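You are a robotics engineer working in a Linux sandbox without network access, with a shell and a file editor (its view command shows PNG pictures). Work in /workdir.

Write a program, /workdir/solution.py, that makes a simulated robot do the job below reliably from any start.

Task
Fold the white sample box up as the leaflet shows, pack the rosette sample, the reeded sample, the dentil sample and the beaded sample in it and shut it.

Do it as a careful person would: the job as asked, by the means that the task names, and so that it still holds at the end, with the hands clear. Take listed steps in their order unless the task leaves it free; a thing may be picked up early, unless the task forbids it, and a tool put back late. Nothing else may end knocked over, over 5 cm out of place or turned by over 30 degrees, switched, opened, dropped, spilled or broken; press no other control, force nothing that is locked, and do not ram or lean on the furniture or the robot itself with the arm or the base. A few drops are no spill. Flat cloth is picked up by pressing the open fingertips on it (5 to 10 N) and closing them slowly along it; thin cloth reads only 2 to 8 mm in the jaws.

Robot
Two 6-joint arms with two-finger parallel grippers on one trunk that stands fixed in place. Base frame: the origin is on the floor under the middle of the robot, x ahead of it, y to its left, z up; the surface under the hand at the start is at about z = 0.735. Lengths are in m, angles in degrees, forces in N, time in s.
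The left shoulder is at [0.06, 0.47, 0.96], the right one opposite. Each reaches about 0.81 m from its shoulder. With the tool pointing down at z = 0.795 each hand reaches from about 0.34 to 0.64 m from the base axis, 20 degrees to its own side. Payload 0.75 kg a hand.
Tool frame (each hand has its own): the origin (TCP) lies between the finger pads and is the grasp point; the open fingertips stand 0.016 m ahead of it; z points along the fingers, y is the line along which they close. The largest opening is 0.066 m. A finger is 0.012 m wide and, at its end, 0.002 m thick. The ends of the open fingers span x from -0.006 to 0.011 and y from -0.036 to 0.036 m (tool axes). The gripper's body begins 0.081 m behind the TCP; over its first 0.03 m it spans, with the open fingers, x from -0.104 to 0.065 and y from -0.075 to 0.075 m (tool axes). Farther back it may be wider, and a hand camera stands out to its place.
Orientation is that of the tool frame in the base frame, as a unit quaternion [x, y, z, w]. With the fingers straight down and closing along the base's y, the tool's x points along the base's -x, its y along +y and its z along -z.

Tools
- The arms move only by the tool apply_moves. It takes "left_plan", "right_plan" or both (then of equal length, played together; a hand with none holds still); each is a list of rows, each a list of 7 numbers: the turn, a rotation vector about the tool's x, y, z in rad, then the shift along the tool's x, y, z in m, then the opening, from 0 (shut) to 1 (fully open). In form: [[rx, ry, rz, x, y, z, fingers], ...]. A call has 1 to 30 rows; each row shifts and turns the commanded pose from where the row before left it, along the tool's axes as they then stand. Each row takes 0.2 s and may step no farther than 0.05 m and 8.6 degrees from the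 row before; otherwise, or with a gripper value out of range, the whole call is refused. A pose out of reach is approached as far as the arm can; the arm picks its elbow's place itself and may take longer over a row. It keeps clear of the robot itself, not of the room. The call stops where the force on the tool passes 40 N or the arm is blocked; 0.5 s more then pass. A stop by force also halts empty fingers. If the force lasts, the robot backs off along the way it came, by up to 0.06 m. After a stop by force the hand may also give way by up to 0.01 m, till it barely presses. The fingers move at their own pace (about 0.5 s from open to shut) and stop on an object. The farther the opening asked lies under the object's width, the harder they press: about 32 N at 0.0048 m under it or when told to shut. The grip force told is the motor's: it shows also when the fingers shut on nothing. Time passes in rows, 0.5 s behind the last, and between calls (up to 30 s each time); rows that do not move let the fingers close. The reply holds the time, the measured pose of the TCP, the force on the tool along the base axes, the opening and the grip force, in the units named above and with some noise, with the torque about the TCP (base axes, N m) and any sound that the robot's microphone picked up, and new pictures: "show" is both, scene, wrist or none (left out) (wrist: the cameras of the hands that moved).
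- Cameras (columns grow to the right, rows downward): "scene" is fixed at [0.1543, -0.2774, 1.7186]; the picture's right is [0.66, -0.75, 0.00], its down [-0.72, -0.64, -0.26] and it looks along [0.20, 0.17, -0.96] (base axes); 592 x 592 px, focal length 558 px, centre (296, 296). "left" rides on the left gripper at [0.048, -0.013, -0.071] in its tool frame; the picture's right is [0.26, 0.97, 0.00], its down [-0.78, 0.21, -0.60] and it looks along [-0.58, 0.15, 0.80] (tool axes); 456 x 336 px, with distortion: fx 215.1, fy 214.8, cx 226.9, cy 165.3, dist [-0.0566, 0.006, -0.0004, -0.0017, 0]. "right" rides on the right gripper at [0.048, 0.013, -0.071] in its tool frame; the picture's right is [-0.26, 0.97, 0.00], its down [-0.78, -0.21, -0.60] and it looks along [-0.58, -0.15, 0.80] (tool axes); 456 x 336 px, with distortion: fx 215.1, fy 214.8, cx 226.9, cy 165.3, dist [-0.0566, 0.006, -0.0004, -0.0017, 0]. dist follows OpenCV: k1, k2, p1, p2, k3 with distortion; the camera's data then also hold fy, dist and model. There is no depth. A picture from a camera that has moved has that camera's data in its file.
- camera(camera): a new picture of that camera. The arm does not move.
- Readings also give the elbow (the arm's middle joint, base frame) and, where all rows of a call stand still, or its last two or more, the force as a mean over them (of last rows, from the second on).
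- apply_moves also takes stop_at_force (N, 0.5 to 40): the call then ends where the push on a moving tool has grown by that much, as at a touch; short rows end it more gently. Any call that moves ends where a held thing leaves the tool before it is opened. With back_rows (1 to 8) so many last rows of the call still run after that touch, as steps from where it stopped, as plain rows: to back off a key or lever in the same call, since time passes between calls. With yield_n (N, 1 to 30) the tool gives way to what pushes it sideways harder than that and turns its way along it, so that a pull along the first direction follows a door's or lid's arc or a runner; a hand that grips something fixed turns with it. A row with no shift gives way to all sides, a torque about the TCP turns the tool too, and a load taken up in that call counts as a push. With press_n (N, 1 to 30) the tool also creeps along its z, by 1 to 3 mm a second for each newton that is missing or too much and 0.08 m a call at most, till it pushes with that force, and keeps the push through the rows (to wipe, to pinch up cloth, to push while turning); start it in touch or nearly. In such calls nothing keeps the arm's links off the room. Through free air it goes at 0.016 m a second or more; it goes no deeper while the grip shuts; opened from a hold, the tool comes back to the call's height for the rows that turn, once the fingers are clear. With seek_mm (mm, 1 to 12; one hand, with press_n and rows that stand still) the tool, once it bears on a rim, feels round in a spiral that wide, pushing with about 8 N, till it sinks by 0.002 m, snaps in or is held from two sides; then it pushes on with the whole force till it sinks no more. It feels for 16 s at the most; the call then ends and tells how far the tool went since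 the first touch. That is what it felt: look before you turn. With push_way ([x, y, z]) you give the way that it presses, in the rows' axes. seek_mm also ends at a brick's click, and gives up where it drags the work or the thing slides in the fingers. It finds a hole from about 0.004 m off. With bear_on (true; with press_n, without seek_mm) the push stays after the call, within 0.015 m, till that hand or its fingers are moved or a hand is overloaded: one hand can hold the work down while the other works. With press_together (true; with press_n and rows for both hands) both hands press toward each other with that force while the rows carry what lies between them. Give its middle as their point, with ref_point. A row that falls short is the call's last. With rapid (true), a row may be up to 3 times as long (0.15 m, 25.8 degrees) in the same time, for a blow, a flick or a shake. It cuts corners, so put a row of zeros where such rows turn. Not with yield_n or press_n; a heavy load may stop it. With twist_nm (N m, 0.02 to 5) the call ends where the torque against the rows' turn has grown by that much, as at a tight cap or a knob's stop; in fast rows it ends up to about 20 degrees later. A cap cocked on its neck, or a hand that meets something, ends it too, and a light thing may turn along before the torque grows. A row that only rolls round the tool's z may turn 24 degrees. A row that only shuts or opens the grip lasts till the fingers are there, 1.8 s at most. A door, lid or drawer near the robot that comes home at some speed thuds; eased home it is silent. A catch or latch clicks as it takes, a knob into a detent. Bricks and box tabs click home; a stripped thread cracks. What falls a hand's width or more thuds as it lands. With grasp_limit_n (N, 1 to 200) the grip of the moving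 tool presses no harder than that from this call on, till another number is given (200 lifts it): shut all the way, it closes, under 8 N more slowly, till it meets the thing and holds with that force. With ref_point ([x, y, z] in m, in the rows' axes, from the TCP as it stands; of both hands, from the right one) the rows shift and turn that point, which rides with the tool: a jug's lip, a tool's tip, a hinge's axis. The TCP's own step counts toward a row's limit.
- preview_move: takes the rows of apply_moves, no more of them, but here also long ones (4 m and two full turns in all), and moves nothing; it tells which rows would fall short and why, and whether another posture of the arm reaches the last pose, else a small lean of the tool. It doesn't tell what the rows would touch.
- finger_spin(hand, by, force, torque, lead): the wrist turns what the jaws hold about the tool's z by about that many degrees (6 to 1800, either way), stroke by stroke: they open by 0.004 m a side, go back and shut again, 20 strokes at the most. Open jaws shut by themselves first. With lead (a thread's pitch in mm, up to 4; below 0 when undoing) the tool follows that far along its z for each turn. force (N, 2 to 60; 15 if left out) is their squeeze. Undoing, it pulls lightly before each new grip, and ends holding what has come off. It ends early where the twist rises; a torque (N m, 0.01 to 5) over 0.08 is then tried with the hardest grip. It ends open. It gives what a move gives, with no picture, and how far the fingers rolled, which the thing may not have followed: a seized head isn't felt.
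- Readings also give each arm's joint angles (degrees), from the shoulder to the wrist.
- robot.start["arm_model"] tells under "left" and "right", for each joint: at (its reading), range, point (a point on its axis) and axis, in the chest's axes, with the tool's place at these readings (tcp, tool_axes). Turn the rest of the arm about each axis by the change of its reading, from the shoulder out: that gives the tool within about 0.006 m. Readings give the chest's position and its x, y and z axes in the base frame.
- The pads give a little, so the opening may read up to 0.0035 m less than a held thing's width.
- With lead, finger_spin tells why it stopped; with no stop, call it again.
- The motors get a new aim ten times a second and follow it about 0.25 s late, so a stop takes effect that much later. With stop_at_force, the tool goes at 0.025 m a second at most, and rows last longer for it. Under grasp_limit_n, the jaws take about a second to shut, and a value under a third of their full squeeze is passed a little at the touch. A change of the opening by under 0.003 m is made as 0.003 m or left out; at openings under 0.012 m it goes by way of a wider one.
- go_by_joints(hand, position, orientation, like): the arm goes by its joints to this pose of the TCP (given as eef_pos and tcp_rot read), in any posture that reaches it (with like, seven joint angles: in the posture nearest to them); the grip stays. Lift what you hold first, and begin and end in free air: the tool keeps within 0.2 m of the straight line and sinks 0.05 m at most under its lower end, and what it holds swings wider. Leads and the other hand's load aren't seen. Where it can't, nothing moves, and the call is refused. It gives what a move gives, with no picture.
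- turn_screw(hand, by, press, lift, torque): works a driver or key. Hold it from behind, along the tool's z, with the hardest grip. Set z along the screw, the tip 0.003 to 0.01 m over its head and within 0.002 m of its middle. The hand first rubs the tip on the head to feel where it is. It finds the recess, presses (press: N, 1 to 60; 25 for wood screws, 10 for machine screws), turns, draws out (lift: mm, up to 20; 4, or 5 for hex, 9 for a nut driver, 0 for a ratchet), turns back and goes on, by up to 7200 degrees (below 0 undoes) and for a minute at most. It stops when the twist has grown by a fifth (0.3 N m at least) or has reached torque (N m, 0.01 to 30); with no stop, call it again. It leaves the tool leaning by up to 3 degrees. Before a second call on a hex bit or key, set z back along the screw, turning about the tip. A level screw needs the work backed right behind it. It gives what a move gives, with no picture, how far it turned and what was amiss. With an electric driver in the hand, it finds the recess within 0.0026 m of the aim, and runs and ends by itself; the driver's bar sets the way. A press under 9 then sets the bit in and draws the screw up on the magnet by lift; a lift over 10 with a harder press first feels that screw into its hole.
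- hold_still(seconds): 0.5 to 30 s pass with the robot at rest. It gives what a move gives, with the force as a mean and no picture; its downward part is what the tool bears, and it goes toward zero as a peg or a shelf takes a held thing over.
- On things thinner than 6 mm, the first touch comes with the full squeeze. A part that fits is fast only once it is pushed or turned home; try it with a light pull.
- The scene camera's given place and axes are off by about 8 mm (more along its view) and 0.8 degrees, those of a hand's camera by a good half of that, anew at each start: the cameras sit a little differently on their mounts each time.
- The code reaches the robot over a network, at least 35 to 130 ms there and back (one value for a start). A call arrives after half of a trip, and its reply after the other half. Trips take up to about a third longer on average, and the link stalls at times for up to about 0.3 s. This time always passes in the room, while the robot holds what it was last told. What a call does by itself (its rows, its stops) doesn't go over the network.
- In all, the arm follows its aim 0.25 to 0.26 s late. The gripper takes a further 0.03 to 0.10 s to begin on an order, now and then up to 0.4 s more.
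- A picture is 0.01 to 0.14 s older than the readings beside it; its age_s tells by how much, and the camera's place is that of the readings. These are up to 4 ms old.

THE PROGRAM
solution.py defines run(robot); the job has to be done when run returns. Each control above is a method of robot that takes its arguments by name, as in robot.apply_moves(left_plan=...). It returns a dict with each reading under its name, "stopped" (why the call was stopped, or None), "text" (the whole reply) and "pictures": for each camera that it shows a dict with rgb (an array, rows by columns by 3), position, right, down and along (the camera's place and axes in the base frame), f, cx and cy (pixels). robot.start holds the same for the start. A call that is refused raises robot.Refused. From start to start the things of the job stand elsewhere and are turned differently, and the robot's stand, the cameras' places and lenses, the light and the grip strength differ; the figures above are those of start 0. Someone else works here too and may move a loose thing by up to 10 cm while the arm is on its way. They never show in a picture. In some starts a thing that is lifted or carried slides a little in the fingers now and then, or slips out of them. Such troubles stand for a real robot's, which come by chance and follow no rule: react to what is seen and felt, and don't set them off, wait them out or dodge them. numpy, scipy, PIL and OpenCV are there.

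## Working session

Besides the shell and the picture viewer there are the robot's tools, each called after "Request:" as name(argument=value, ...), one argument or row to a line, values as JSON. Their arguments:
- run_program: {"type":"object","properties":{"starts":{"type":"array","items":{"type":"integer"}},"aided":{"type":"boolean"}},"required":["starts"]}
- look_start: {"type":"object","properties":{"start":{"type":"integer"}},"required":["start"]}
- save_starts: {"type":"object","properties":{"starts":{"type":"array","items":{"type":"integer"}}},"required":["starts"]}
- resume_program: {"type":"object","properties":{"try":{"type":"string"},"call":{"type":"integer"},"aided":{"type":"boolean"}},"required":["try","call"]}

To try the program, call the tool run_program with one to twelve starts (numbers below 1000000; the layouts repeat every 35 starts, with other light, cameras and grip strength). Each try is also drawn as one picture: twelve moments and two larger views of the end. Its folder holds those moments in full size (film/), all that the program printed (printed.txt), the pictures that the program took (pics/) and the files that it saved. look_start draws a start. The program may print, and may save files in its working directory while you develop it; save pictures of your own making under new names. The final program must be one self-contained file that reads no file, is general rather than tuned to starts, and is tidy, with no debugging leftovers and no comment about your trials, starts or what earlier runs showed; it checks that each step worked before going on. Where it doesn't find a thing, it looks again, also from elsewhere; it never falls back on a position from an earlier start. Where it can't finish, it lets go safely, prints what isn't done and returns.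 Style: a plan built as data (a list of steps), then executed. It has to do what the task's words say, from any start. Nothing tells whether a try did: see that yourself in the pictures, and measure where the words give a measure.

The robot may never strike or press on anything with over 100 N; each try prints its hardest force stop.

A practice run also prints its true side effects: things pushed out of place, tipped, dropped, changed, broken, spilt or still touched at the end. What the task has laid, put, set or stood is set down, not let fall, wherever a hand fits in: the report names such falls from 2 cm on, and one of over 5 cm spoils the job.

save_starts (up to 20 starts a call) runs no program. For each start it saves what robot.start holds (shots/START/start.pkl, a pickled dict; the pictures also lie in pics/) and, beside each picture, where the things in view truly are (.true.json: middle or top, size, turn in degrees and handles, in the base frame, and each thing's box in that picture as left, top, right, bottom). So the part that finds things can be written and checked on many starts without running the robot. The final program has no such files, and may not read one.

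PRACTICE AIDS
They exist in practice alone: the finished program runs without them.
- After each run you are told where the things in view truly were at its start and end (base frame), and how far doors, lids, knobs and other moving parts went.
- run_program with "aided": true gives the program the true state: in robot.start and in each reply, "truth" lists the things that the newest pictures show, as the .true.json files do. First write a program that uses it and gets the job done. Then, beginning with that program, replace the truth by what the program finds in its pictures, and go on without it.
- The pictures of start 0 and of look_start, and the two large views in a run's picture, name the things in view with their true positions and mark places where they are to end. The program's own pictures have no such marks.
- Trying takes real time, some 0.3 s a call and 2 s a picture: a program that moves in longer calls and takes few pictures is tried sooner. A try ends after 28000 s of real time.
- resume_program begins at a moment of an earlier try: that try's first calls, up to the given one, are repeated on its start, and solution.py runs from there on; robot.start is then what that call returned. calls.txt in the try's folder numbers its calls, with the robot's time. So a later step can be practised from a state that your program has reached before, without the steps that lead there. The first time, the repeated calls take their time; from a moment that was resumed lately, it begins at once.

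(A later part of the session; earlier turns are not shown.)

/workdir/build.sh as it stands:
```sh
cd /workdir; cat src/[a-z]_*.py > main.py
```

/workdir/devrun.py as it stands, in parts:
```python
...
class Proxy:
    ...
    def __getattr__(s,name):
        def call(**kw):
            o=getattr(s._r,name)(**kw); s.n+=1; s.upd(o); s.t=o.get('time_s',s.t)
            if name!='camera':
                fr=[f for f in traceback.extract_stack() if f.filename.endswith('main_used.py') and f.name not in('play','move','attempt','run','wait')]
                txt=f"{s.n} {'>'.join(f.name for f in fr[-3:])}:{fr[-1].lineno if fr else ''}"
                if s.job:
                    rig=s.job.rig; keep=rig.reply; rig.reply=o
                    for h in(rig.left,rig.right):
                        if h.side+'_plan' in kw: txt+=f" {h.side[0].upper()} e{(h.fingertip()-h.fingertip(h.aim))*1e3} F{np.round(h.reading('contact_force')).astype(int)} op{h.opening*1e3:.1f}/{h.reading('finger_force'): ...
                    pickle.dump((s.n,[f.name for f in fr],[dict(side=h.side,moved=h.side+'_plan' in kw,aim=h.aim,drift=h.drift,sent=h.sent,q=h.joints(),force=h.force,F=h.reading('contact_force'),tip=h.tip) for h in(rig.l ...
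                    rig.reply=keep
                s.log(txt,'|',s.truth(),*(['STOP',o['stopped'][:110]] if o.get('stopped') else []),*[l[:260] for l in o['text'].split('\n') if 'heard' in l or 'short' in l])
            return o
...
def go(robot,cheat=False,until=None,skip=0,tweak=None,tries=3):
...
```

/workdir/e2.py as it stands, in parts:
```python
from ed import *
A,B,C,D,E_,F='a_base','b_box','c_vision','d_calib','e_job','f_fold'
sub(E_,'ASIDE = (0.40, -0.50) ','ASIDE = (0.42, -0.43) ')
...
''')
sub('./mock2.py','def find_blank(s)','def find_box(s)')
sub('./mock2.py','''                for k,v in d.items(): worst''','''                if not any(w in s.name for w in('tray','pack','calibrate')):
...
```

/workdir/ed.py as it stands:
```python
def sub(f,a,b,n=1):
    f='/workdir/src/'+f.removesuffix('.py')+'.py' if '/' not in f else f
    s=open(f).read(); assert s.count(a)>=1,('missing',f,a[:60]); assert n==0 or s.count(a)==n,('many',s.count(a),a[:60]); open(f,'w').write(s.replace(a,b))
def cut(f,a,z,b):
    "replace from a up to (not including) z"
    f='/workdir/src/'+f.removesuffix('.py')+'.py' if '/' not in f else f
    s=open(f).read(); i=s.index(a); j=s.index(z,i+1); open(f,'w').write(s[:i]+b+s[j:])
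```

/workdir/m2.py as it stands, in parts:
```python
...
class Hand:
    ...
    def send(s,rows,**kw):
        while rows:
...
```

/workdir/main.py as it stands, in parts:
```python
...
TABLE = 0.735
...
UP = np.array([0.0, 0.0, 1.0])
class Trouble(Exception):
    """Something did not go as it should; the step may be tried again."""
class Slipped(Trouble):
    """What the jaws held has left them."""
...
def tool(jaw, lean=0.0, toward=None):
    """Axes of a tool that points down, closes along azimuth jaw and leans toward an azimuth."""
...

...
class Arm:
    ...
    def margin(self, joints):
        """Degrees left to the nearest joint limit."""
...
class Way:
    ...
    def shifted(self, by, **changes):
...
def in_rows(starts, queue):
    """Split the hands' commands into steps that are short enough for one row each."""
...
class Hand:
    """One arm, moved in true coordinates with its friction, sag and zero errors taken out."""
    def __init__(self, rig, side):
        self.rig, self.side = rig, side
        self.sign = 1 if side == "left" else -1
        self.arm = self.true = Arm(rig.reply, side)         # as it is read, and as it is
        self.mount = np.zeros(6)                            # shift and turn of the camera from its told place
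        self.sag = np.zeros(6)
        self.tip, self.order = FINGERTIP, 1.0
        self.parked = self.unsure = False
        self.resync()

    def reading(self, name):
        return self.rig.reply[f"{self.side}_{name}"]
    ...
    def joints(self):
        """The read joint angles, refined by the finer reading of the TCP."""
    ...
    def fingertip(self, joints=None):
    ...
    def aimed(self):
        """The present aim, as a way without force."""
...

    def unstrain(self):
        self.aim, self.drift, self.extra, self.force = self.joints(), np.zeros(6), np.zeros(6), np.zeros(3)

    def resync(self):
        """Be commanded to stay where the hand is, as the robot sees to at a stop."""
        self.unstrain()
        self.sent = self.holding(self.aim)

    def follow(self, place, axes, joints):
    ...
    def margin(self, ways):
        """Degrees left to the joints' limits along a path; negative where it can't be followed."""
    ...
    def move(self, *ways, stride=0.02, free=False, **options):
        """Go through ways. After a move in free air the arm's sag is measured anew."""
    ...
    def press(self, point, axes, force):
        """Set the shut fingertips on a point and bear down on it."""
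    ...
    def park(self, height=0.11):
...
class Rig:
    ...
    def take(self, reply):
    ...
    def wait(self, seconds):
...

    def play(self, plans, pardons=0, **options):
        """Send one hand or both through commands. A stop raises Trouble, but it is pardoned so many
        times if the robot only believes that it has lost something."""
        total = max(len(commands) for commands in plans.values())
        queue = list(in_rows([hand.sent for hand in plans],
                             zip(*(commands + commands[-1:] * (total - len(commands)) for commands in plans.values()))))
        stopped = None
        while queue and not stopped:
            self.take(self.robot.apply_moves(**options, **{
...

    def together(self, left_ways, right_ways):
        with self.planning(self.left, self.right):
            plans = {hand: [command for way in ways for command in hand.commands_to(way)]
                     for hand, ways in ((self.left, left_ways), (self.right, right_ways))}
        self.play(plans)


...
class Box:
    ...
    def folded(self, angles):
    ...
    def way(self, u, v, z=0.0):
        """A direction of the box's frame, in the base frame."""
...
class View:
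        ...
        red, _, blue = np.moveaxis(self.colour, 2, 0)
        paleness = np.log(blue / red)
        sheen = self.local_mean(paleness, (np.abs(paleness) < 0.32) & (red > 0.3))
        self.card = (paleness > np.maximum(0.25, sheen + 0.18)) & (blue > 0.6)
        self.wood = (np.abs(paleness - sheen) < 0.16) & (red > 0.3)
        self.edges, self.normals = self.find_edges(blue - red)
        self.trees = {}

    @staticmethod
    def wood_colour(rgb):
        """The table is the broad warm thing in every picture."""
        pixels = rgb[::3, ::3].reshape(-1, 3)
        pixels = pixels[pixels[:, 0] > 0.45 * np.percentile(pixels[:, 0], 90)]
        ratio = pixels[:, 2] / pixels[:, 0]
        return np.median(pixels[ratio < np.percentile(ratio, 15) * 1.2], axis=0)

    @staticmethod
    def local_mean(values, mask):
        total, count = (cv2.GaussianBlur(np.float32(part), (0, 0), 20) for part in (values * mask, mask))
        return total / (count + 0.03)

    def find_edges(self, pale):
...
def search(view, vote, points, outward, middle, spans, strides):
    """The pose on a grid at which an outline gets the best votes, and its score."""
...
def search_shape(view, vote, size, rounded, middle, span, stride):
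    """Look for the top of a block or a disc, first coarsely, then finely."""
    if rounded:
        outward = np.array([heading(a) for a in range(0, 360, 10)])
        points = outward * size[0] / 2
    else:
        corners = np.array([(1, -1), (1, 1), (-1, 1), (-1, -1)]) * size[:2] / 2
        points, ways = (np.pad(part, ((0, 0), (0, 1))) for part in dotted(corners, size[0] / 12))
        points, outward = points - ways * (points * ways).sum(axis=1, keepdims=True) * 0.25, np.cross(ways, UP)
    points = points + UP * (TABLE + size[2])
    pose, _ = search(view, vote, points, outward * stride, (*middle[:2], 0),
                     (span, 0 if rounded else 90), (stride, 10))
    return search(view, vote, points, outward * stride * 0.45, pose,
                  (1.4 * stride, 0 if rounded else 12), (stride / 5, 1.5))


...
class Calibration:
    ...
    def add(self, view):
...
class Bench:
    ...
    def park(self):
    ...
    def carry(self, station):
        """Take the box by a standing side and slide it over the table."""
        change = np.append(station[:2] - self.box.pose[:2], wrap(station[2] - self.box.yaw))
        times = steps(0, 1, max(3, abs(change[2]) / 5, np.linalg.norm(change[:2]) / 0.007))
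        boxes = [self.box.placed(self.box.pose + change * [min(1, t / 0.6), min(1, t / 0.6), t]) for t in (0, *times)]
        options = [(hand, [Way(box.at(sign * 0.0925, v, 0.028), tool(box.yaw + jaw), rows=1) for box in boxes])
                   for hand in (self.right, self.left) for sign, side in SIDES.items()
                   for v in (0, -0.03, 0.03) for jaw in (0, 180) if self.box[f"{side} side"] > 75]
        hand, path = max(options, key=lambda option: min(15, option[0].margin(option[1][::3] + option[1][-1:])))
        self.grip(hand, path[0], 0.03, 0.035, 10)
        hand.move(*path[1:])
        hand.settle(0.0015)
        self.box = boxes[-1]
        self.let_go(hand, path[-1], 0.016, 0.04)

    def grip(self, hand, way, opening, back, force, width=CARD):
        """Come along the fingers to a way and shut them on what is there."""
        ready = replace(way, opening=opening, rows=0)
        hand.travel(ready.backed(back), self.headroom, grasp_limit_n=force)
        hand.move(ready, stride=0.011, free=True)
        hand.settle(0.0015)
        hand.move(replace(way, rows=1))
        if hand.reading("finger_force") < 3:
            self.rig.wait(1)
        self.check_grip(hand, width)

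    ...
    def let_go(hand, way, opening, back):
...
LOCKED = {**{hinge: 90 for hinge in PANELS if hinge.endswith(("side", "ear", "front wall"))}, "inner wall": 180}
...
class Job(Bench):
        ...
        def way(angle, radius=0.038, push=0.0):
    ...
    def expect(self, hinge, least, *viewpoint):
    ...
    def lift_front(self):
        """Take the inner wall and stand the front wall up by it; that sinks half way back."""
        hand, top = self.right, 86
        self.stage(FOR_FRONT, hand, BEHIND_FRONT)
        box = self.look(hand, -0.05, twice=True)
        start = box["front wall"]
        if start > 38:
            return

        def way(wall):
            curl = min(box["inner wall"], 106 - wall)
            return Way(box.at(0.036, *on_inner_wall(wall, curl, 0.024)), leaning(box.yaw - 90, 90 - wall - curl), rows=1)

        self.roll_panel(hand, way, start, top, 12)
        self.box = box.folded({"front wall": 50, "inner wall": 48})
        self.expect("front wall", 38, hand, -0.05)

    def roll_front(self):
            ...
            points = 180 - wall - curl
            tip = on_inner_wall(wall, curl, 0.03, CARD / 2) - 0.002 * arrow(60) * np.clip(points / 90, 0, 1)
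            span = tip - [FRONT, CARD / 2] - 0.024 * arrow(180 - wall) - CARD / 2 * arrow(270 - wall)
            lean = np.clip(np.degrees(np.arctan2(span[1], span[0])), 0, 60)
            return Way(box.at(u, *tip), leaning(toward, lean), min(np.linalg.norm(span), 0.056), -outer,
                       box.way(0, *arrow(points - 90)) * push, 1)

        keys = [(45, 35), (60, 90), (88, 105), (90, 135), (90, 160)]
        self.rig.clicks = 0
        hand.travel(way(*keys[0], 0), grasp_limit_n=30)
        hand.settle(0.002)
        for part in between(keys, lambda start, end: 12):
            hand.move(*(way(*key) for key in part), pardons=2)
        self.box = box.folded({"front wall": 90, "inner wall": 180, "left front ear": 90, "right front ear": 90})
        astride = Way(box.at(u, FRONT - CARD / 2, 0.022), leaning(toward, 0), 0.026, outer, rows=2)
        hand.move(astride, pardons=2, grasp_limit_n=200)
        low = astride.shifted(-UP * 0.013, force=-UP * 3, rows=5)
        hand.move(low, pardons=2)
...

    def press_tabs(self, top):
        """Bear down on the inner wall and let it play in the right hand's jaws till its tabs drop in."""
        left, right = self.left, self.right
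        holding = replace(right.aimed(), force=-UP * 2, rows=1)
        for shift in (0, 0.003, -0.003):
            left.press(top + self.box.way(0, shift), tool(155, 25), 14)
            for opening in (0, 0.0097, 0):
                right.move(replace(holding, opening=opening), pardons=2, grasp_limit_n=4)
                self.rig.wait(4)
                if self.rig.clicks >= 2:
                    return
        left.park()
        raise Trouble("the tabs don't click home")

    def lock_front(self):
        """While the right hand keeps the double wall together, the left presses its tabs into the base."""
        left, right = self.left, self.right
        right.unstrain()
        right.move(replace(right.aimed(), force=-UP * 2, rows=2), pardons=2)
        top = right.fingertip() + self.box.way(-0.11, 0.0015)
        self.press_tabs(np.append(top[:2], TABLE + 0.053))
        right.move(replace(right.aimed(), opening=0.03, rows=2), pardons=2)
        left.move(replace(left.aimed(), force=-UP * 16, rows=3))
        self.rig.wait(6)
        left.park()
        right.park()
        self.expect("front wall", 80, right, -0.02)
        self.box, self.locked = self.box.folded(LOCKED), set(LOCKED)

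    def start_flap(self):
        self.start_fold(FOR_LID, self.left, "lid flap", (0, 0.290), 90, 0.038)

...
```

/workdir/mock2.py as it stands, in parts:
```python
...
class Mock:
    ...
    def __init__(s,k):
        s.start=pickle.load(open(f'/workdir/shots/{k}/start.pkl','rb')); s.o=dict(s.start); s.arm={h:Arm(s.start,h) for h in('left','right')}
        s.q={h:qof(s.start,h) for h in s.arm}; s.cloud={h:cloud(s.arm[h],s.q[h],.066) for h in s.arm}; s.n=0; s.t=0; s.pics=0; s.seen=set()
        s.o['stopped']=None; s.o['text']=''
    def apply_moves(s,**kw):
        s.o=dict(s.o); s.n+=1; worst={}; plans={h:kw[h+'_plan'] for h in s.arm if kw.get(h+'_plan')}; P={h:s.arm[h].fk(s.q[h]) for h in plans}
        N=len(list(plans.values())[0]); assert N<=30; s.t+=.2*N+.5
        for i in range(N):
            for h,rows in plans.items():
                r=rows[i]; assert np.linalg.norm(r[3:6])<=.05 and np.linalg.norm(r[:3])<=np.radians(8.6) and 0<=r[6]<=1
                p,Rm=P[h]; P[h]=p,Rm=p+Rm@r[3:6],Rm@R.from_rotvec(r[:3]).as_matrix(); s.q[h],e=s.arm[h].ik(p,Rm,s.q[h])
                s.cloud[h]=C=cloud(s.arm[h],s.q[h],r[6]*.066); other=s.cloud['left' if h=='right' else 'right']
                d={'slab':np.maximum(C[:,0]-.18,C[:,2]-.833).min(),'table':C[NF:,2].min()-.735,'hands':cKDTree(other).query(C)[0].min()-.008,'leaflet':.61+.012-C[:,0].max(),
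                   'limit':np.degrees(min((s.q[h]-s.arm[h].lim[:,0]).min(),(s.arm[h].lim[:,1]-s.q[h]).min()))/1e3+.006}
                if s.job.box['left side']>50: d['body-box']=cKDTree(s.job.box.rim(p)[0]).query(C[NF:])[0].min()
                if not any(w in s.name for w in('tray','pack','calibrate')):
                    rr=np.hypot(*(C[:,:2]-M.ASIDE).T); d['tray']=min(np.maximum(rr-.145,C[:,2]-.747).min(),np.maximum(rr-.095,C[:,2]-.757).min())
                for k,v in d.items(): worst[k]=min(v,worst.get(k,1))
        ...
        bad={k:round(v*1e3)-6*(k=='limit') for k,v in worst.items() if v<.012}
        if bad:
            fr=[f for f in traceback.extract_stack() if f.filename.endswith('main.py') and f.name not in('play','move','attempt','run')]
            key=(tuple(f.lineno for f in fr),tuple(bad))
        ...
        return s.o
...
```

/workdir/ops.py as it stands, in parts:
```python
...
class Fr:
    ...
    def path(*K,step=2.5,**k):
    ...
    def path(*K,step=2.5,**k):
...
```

View /tmp/t.png

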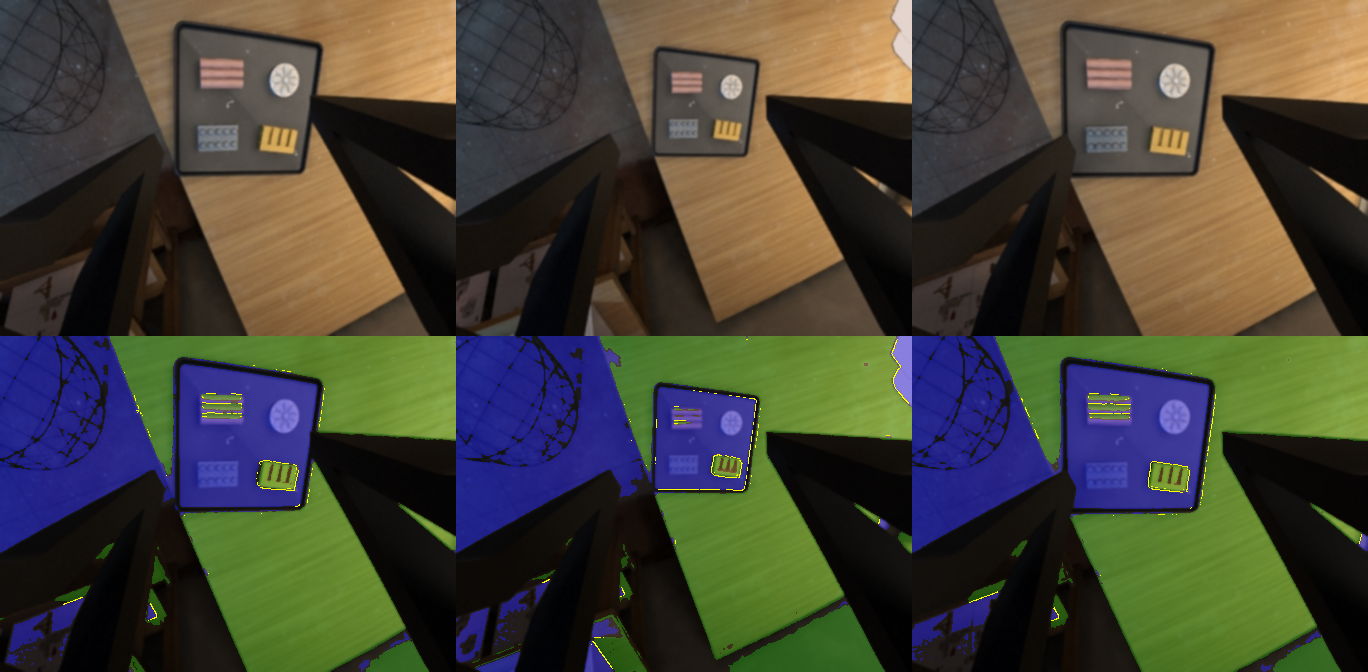

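```bash
cd /workdir; cat > /tmp/p.py <<'EOF'
import sys; sys.path.insert(0,'/workdir')
from ed import *
sub('c_vision','''    return search(view, vote, points, outward * stride * 0.45, pose,
                  (1.4 * stride, 0 if rounded else 12), (stride / 5, 1.5))
''','''    return max((search(view, vote, points, outward * stride * 0.45, pose + [0, 0, turn],
                       (1.4 * stride, 0 if rounded else 12), (stride / 5, 1.5)) for turn in (0, 90)),
               key=lambda found: found[1])
''')
cut('a_base','    def play(self, plans','    def together','''    def send(self, hands, rows, options):
        """Make one call, and tell how many of its rows ran and whether the last of them fell short."""
        self.take(self.robot.apply_moves(**options, **{
            f"{hand.side}_plan": list(map(row_between, (hand.sent, *commands), commands))
            for hand, commands in zip(hands, zip(*rows))}))
        short = re.search(r"(\\w+) hand out of reach.*?row (\\d+).*?short by ([\\d.]+) m", self.reply["text"])
        stopped = self.reply["stopped"]
        done = int((re.findall(r"row (\\d+)", stopped) or [1])[0] if stopped else short[2] if short else len(rows))
        for hand, commands in zip(hands, zip(*rows)):
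            before, hand.sent = (hand.sent, *commands)[done - 1:done + 1]
            if short and short[1] == hand.side:
                back = before.place - hand.sent.place
                share = min(1, float(short[3]) / (np.linalg.norm(back) + 1e-9))
                hand.sent, hand.unsure = hand.sent._replace(place=hand.sent.place + back * share), True
        return done, bool(short)

    def play(self, plans, pardons=0, **options):
        """Send one hand or both through commands. A stop raises Trouble, but it is pardoned so many
        times if the robot only believes that it has lost something."""
        total = max(len(commands) for commands in plans.values())
        padded = (commands + commands[-1:] * (total - len(commands)) for commands in plans.values())
        queue = list(in_rows([hand.sent for hand in plans], zip(*padded)))
        while queue:
            done, short = self.send(list(plans), queue[:30], options)
            queue = queue[done:]
            if self.reply["stopped"]:
                return self.after_stop(dict(zip(plans, zip(*queue))), pardons)
            if short:
                return self.after_falling_short(plans)

    def after_stop(self, left_over, pardons):
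        """At a stop the robot commands both hands to stay where they are."""
        stopped, hands = self.reply["stopped"], (self.left, self.right)
        slipped = "held thing" in stopped
        plans = {hand: list(left_over.get(hand, [hand.sent])) for hand in hands}
        for hand in hands:
            hand.unsure, hand.sent = True, hand.holding(hand.joints())._replace(order=hand.sent.order)
        if slipped and pardons:
            return self.play(plans, pardons - 1)
        for hand in hands:
            hand.unstrain()
        raise (Slipped if slipped else Trouble)(stopped)

    @staticmethod
    def after_falling_short(plans):
        if any(np.linalg.norm(hand.sent.place - commands[-1].place) > 0.012 for hand, commands in plans.items()):
            for hand in plans:
                hand.unstrain()
            raise Trouble("an arm can't get to its place")

''')
sub('a_base','''    def unstrain(self):
        self.aim, self.drift, self.extra, self.force = self.joints(), np.zeros(6), np.zeros(6), np.zeros(3)

    def resync(self):
        """Be commanded to stay where the hand is, as the robot sees to at a stop."""
        self.unstrain()
        self.sent = self.holding(self.aim)
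''','''    def unstrain(self):
        """From now on aim at where the hand is."""
        self.aim, self.drift, self.extra, self.force = self.joints(), np.zeros(6), np.zeros(6), np.zeros(3)
        self.order = self.sent.order
''')
sub('a_base','''        self.parked = self.unsure = False
        self.resync()
''','''        self.parked = self.unsure = False
        self.sent = self.holding(self.joints())
        self.unstrain()
''')
cut('f_fold','    def press_tabs','    def start_flap','''    def press_tabs(self, top):
        """Bear down on the inner wall and let it play in the right hand's jaws till its tabs drop in."""
        holding = replace(self.right.aimed(), force=-UP * 2, rows=1)
        for shift in (0, 0.003, -0.003):
            self.left.press(top + self.box.way(0, shift), tool(135, 27), 14)
            for opening in (0, 0.0097, 0):
                self.right.move(replace(holding, opening=opening), pardons=2, grasp_limit_n=4)
                self.rig.wait(4)
                if self.rig.clicks:
                    return

    def lock_front(self):
        """While the right hand keeps the double wall together, the left presses its tabs into the base."""
        left, right = self.left, self.right
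        right.unstrain()
        right.move(replace(right.aimed(), force=-UP * 2, rows=2), pardons=2)
        top = right.fingertip() + self.box.way(-0.104, 0.0015)
        try:
            self.press_tabs(np.append(top[:2], TABLE + 0.053))
            right.move(replace(right.aimed(), opening=0.03, rows=2), pardons=2)
            left.move(replace(left.aimed(), force=-UP * 16, rows=3))
            self.rig.wait(6)
        finally:
            left.park()
            self.let_go(right, right.aimed(), 0.06, 0.09)
        if not self.rig.clicks:
            raise Trouble("the tabs don't click home")
        self.expect("front wall", 80, right, -0.02)
        self.box, self.locked = self.box.folded(LOCKED), set(LOCKED)

''')
sub('f_fold','''        self.rig.clicks = 0
''','''        if box["front wall"] < 80:
            self.rig.clicks = 0
''')
sub('e_job','''        hand, path = max(options, key=lambda option: min(15, option[0].margin(option[1][::3] + option[1][-1:])))
''','''        hand, path = max(options, key=lambda option: self.ease(*option))
''')
sub('e_job','''    def grip(self, hand''','''    @staticmethod
    def ease(hand, path):
        """How well a low path keeps off the joints' limits and the robot's own platform."""
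        return min(15, hand.margin(path[::3] + path[-1:]), 600 * (min(way.point[0] for way in path) - 0.248))

    def grip(self, hand''')
EOF
python3 /tmp/p.py && sh build.sh && grep -n "resync" main.py devrun.py mock2.py; python3 mock2.py 1,5,3 | grep -v "{'leaflet': -\?[0-9]*} " | grep -v "shut the box\|wing"; grep -h -A12 "^== 13" runs/046_*/log.txt >/dev/null; for k in 37 38 39 42 43 45 46 47; do awk '/^== 13/{p=1} /^== 14/{if(p)exit} p' runs/046_start$k/log.txt | grep -E "SEE.*front wall|roll_panel:1304" | sed -E 's/ (ros|ree|den|bea)=[^ ]*//g' | cut -c1-150; echo; done
```

```text
  start the front wall ['right'] {'body-box': 8} ['start_fold:1279', 'pinch_up:1264', 'send:435']
  start the front wall ['right'] {'limit': 5, 'body-box': 8} ['start_fold:1279', 'pinch_up:1266', 'send:435']
  start the front wall ['right'] {'limit': 5, 'body-box': 10} ['start_fold:1279', 'pinch_up:1270', 'send:435']
  loosen the front wall's creases ['right'] {'hands': 11} ['break_front:1349', 'sweep:1298', 'send:435']
  roll the front wall over ['right'] {'body-box': 11} ['roll_front:1392', 'send:435']
  lock the front wall's tabs ['left'] {'hands': 12} ['park:388', 'travel:354', 'send:435']
  make room for the tray ['right'] {'body-box': 11} ['push_box_away:1664', 'send:435']
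1 calls 443 pics 121 t 1185
  start the front wall ['right'] {'body-box': 8} ['start_fold:1279', 'pinch_up:1264', 'send:435']
  start the front wall ['right'] {'limit': 5, 'body-box': 8} ['start_fold:1279', 'pinch_up:1266', 'send:435']
  start the front wall ['right'] {'limit': 5, 'body-box': 10} ['start_fold:1279', 'pinch_up:1270', 'send:435']
  loosen the front wall's creases ['right'] {'hands': 11} ['break_front:1349', 'sweep:1298', 'send:435']
  roll the front wall over ['right'] {'body-box': 11} ['roll_front:1392', 'send:435']
  lock the front wall's tabs ['left'] {'hands': 12} ['park:388', 'travel:354', 'send:435']
  make room for the tray ['right'] {'body-box': 0} ['push_box_away:1664', 'send:435']
5 calls 447 pics 121 t 1195
  start the front wall ['right'] {'body-box': 8} ['start_fold:1279', 'pinch_up:1264', 'send:435']
  start the front wall ['right'] {'limit': 5, 'body-box': 8} ['start_fold:1279', 'pinch_up:1266', 'send:435']
  start the front wall ['right'] {'limit': 5, 'body-box': 10} ['start_fold:1279', 'pinch_up:1270', 'send:435']
  loosen the front wall's creases ['right'] {'hands': 11} ['break_front:1349', 'sweep:1298', 'send:435']
  roll the front wall over ['right'] {'body-box': 11} ['roll_front:1392', 'send:435']
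  lock the front wall's tabs ['left'] {'hands': 12} ['park:388', 'travel:354', 'send:435']
3 calls 443 pics 121 t 1186
  SEE 460 n520 a0.95 0.356,-0.013,-0.3 front wall=-3 inner wall=74 err[-0.8 -1.4 -0.6 -2.7  5.8] BAD
467 lift_front>roll_panel:1304 | fw=81 iw=22
  SEE 476 n503 a0.87 0.356,-0.012,-0.4 front wall=45 inner wall=149 err[-1.5  0.4 -0.7 -1.3 95.4] BAD

  SEE 493 n375 a0.95 0.355,-0.006,-0.5 front wall=1 inner wall=73 err[ 0.  -1.1 -0.4  1.   2.6]
501 lift_front>roll_panel:1304 | wt=5 fw=76 iw=33 @=0.351,-0.002,0
  SEE 510 n427 a0.94 0.355,-0.006,-0.5 front wall=42 inner wall=66 err[ 0.1 -1.5 -0.4 -1.1  5.9] BAD

  SEE 431 n527 a0.92 0.353,-0.011,-0.3 front wall=-3 inner wall=73 err[ 1.   0.4  0.5 -3.6  5.4] BAD
440 lift_front>roll_panel:1304 | fw=81 iw=30 @=0.348,-0.012,-1
  SEE 449 n351 a0.85 0.353,-0.010,-0.4 front wall=45 inner wall=69 err[ 0.5  0.9  0.5 -0.9 13.6] BAD

  SEE 463 n430 a0.93 0.355,-0.007,-0.2 front wall=1 inner wall=72 err[ 0.7  0.6 -0.2  0.6  2.6]
469 lift_front>roll_panel:1304 | fw=78 iw=27
  SEE 478 n498 a0.91 0.354,-0.009,-0.3 front wall=37 inner wall=134 err[-1.1 -1.4 -0.3 -7.4 75.1] BAD
  SEE 488 n655 a0.99 0.354,-0.006,-0.1 front wall=41 inner wall=64 err[-0.1 -0.7 -0.1 -3.   5.6] BAD
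  SEE 497 n350 a0.89 0.354,-0.006,-0.0 front wall=41 inner wall=68 err[-0.2  0.5 -0.1 -3.   9.2] BAD

  SEE 444 n392 a0.94 0.356,-0.010,-0.4 front wall=1 inner wall=73 err[ 0.3 -0.3 -0.2  0.6  3.3]
451 lift_front>roll_panel:1304 | iw=23 fw=83 rfe=89 @=0.356,-0.010,0
  SEE 460 n473 a0.88 0.355,-0.012,-0.6 front wall=39 inner wall=129 err[-1.4 -2.2 -0.5 -8.1 76.8] BAD

  SEE 422 n445 a0.93 0.357,-0.010,-0.5 front wall=3 inner wall=70 err[0.5 0.3 0.  3.4 1.3]
427 lift_front>roll_panel:1304 | fw=77 iw=35
  SEE 436 n370 a0.72 0.356,-0.012,-0.6 front wall=42 inner wall=151 err[-0.2 -1.5 -0.1 -1.5 88.9] BAD

  SEE 398 n474 a0.94 0.354,-0.006,-0.8 front wall=1 inner wall=70 err[-0.   0.1  0.1  1.3  1.8]
403 lift_front>roll_panel:1304 | fw=76
  SEE 412 n373 a0.78 0.354,-0.008,-0.9 front wall=42 inner wall=151 err[-0.7 -0.8  0.  -0.5 90.3] BAD

  SEE 400 n538 a0.93 0.351,-0.009,0.1 front wall=-3 inner wall=74 err[ 0.5 -0.8 -0.4 -3.5  5.9] BAD
406 lift_front>roll_panel:1304 | fw=82 iw=22
  SEE 415 n456 a0.84 0.351,-0.008,0.0 front wall=45 inner wall=152 err[ 0.2  0.5 -0.5 -1.1 97.2] BAD
```

```bash
cd /workdir; python3 - <<'EOF'
import sys; sys.path.insert(0,'/workdir')
from ed import *
sub('f_fold','self.expect("front wall", 38, hand, -0.05)','self.expect("front wall", 32, hand, -0.05)')
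sub('./devrun.py',"if f.filename.endswith('main_used.py') and f.name not in('play','move','attempt','run','wait')]","if f.filename.endswith('main_used.py') and f.name not in('play','send','after_stop','move','attempt','run','wait')]")
sub('./mock2.py',"not in('play','move','attempt','run')","not in('play','send','move','attempt','run')")
open('/workdir/devrun.py','a').write('''
def drop_test(M,job,P):
    "practice only: let each sample go once over the box, to try the recovery"
    mv=M.Hand.move; done=set()
    def move(s,*ways,**o):
        fr=sys._getframe(1)
        if fr.f_code.co_name=='pack' and len(ways)==2 and 'stride' not in o and o.get('free') and fr.f_locals['name'] not in done:
            done.add(fr.f_locals['name']); mid=ways[1].shifted(job.box.way(0,[-.04,-.02,0,0][len(done)-1]))
            mv(s,ways[0],mid); mv(s,M.replace(mid,opening=.06,rows=1)); raise M.Slipped('test drop')
        return mv(s,*ways,**o)
    M.Hand.move=move
''')
EOF
sh build.sh; cat > solution.py <<'EOF'
import sys,os; sys.path.insert(0,'/workdir')
import devrun
def run(robot): devrun.go(robot,cheat=False,tweak=devrun.drop_test if os.getcwd().endswith('start48') else None)
EOF
```

```text
(no output)
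```

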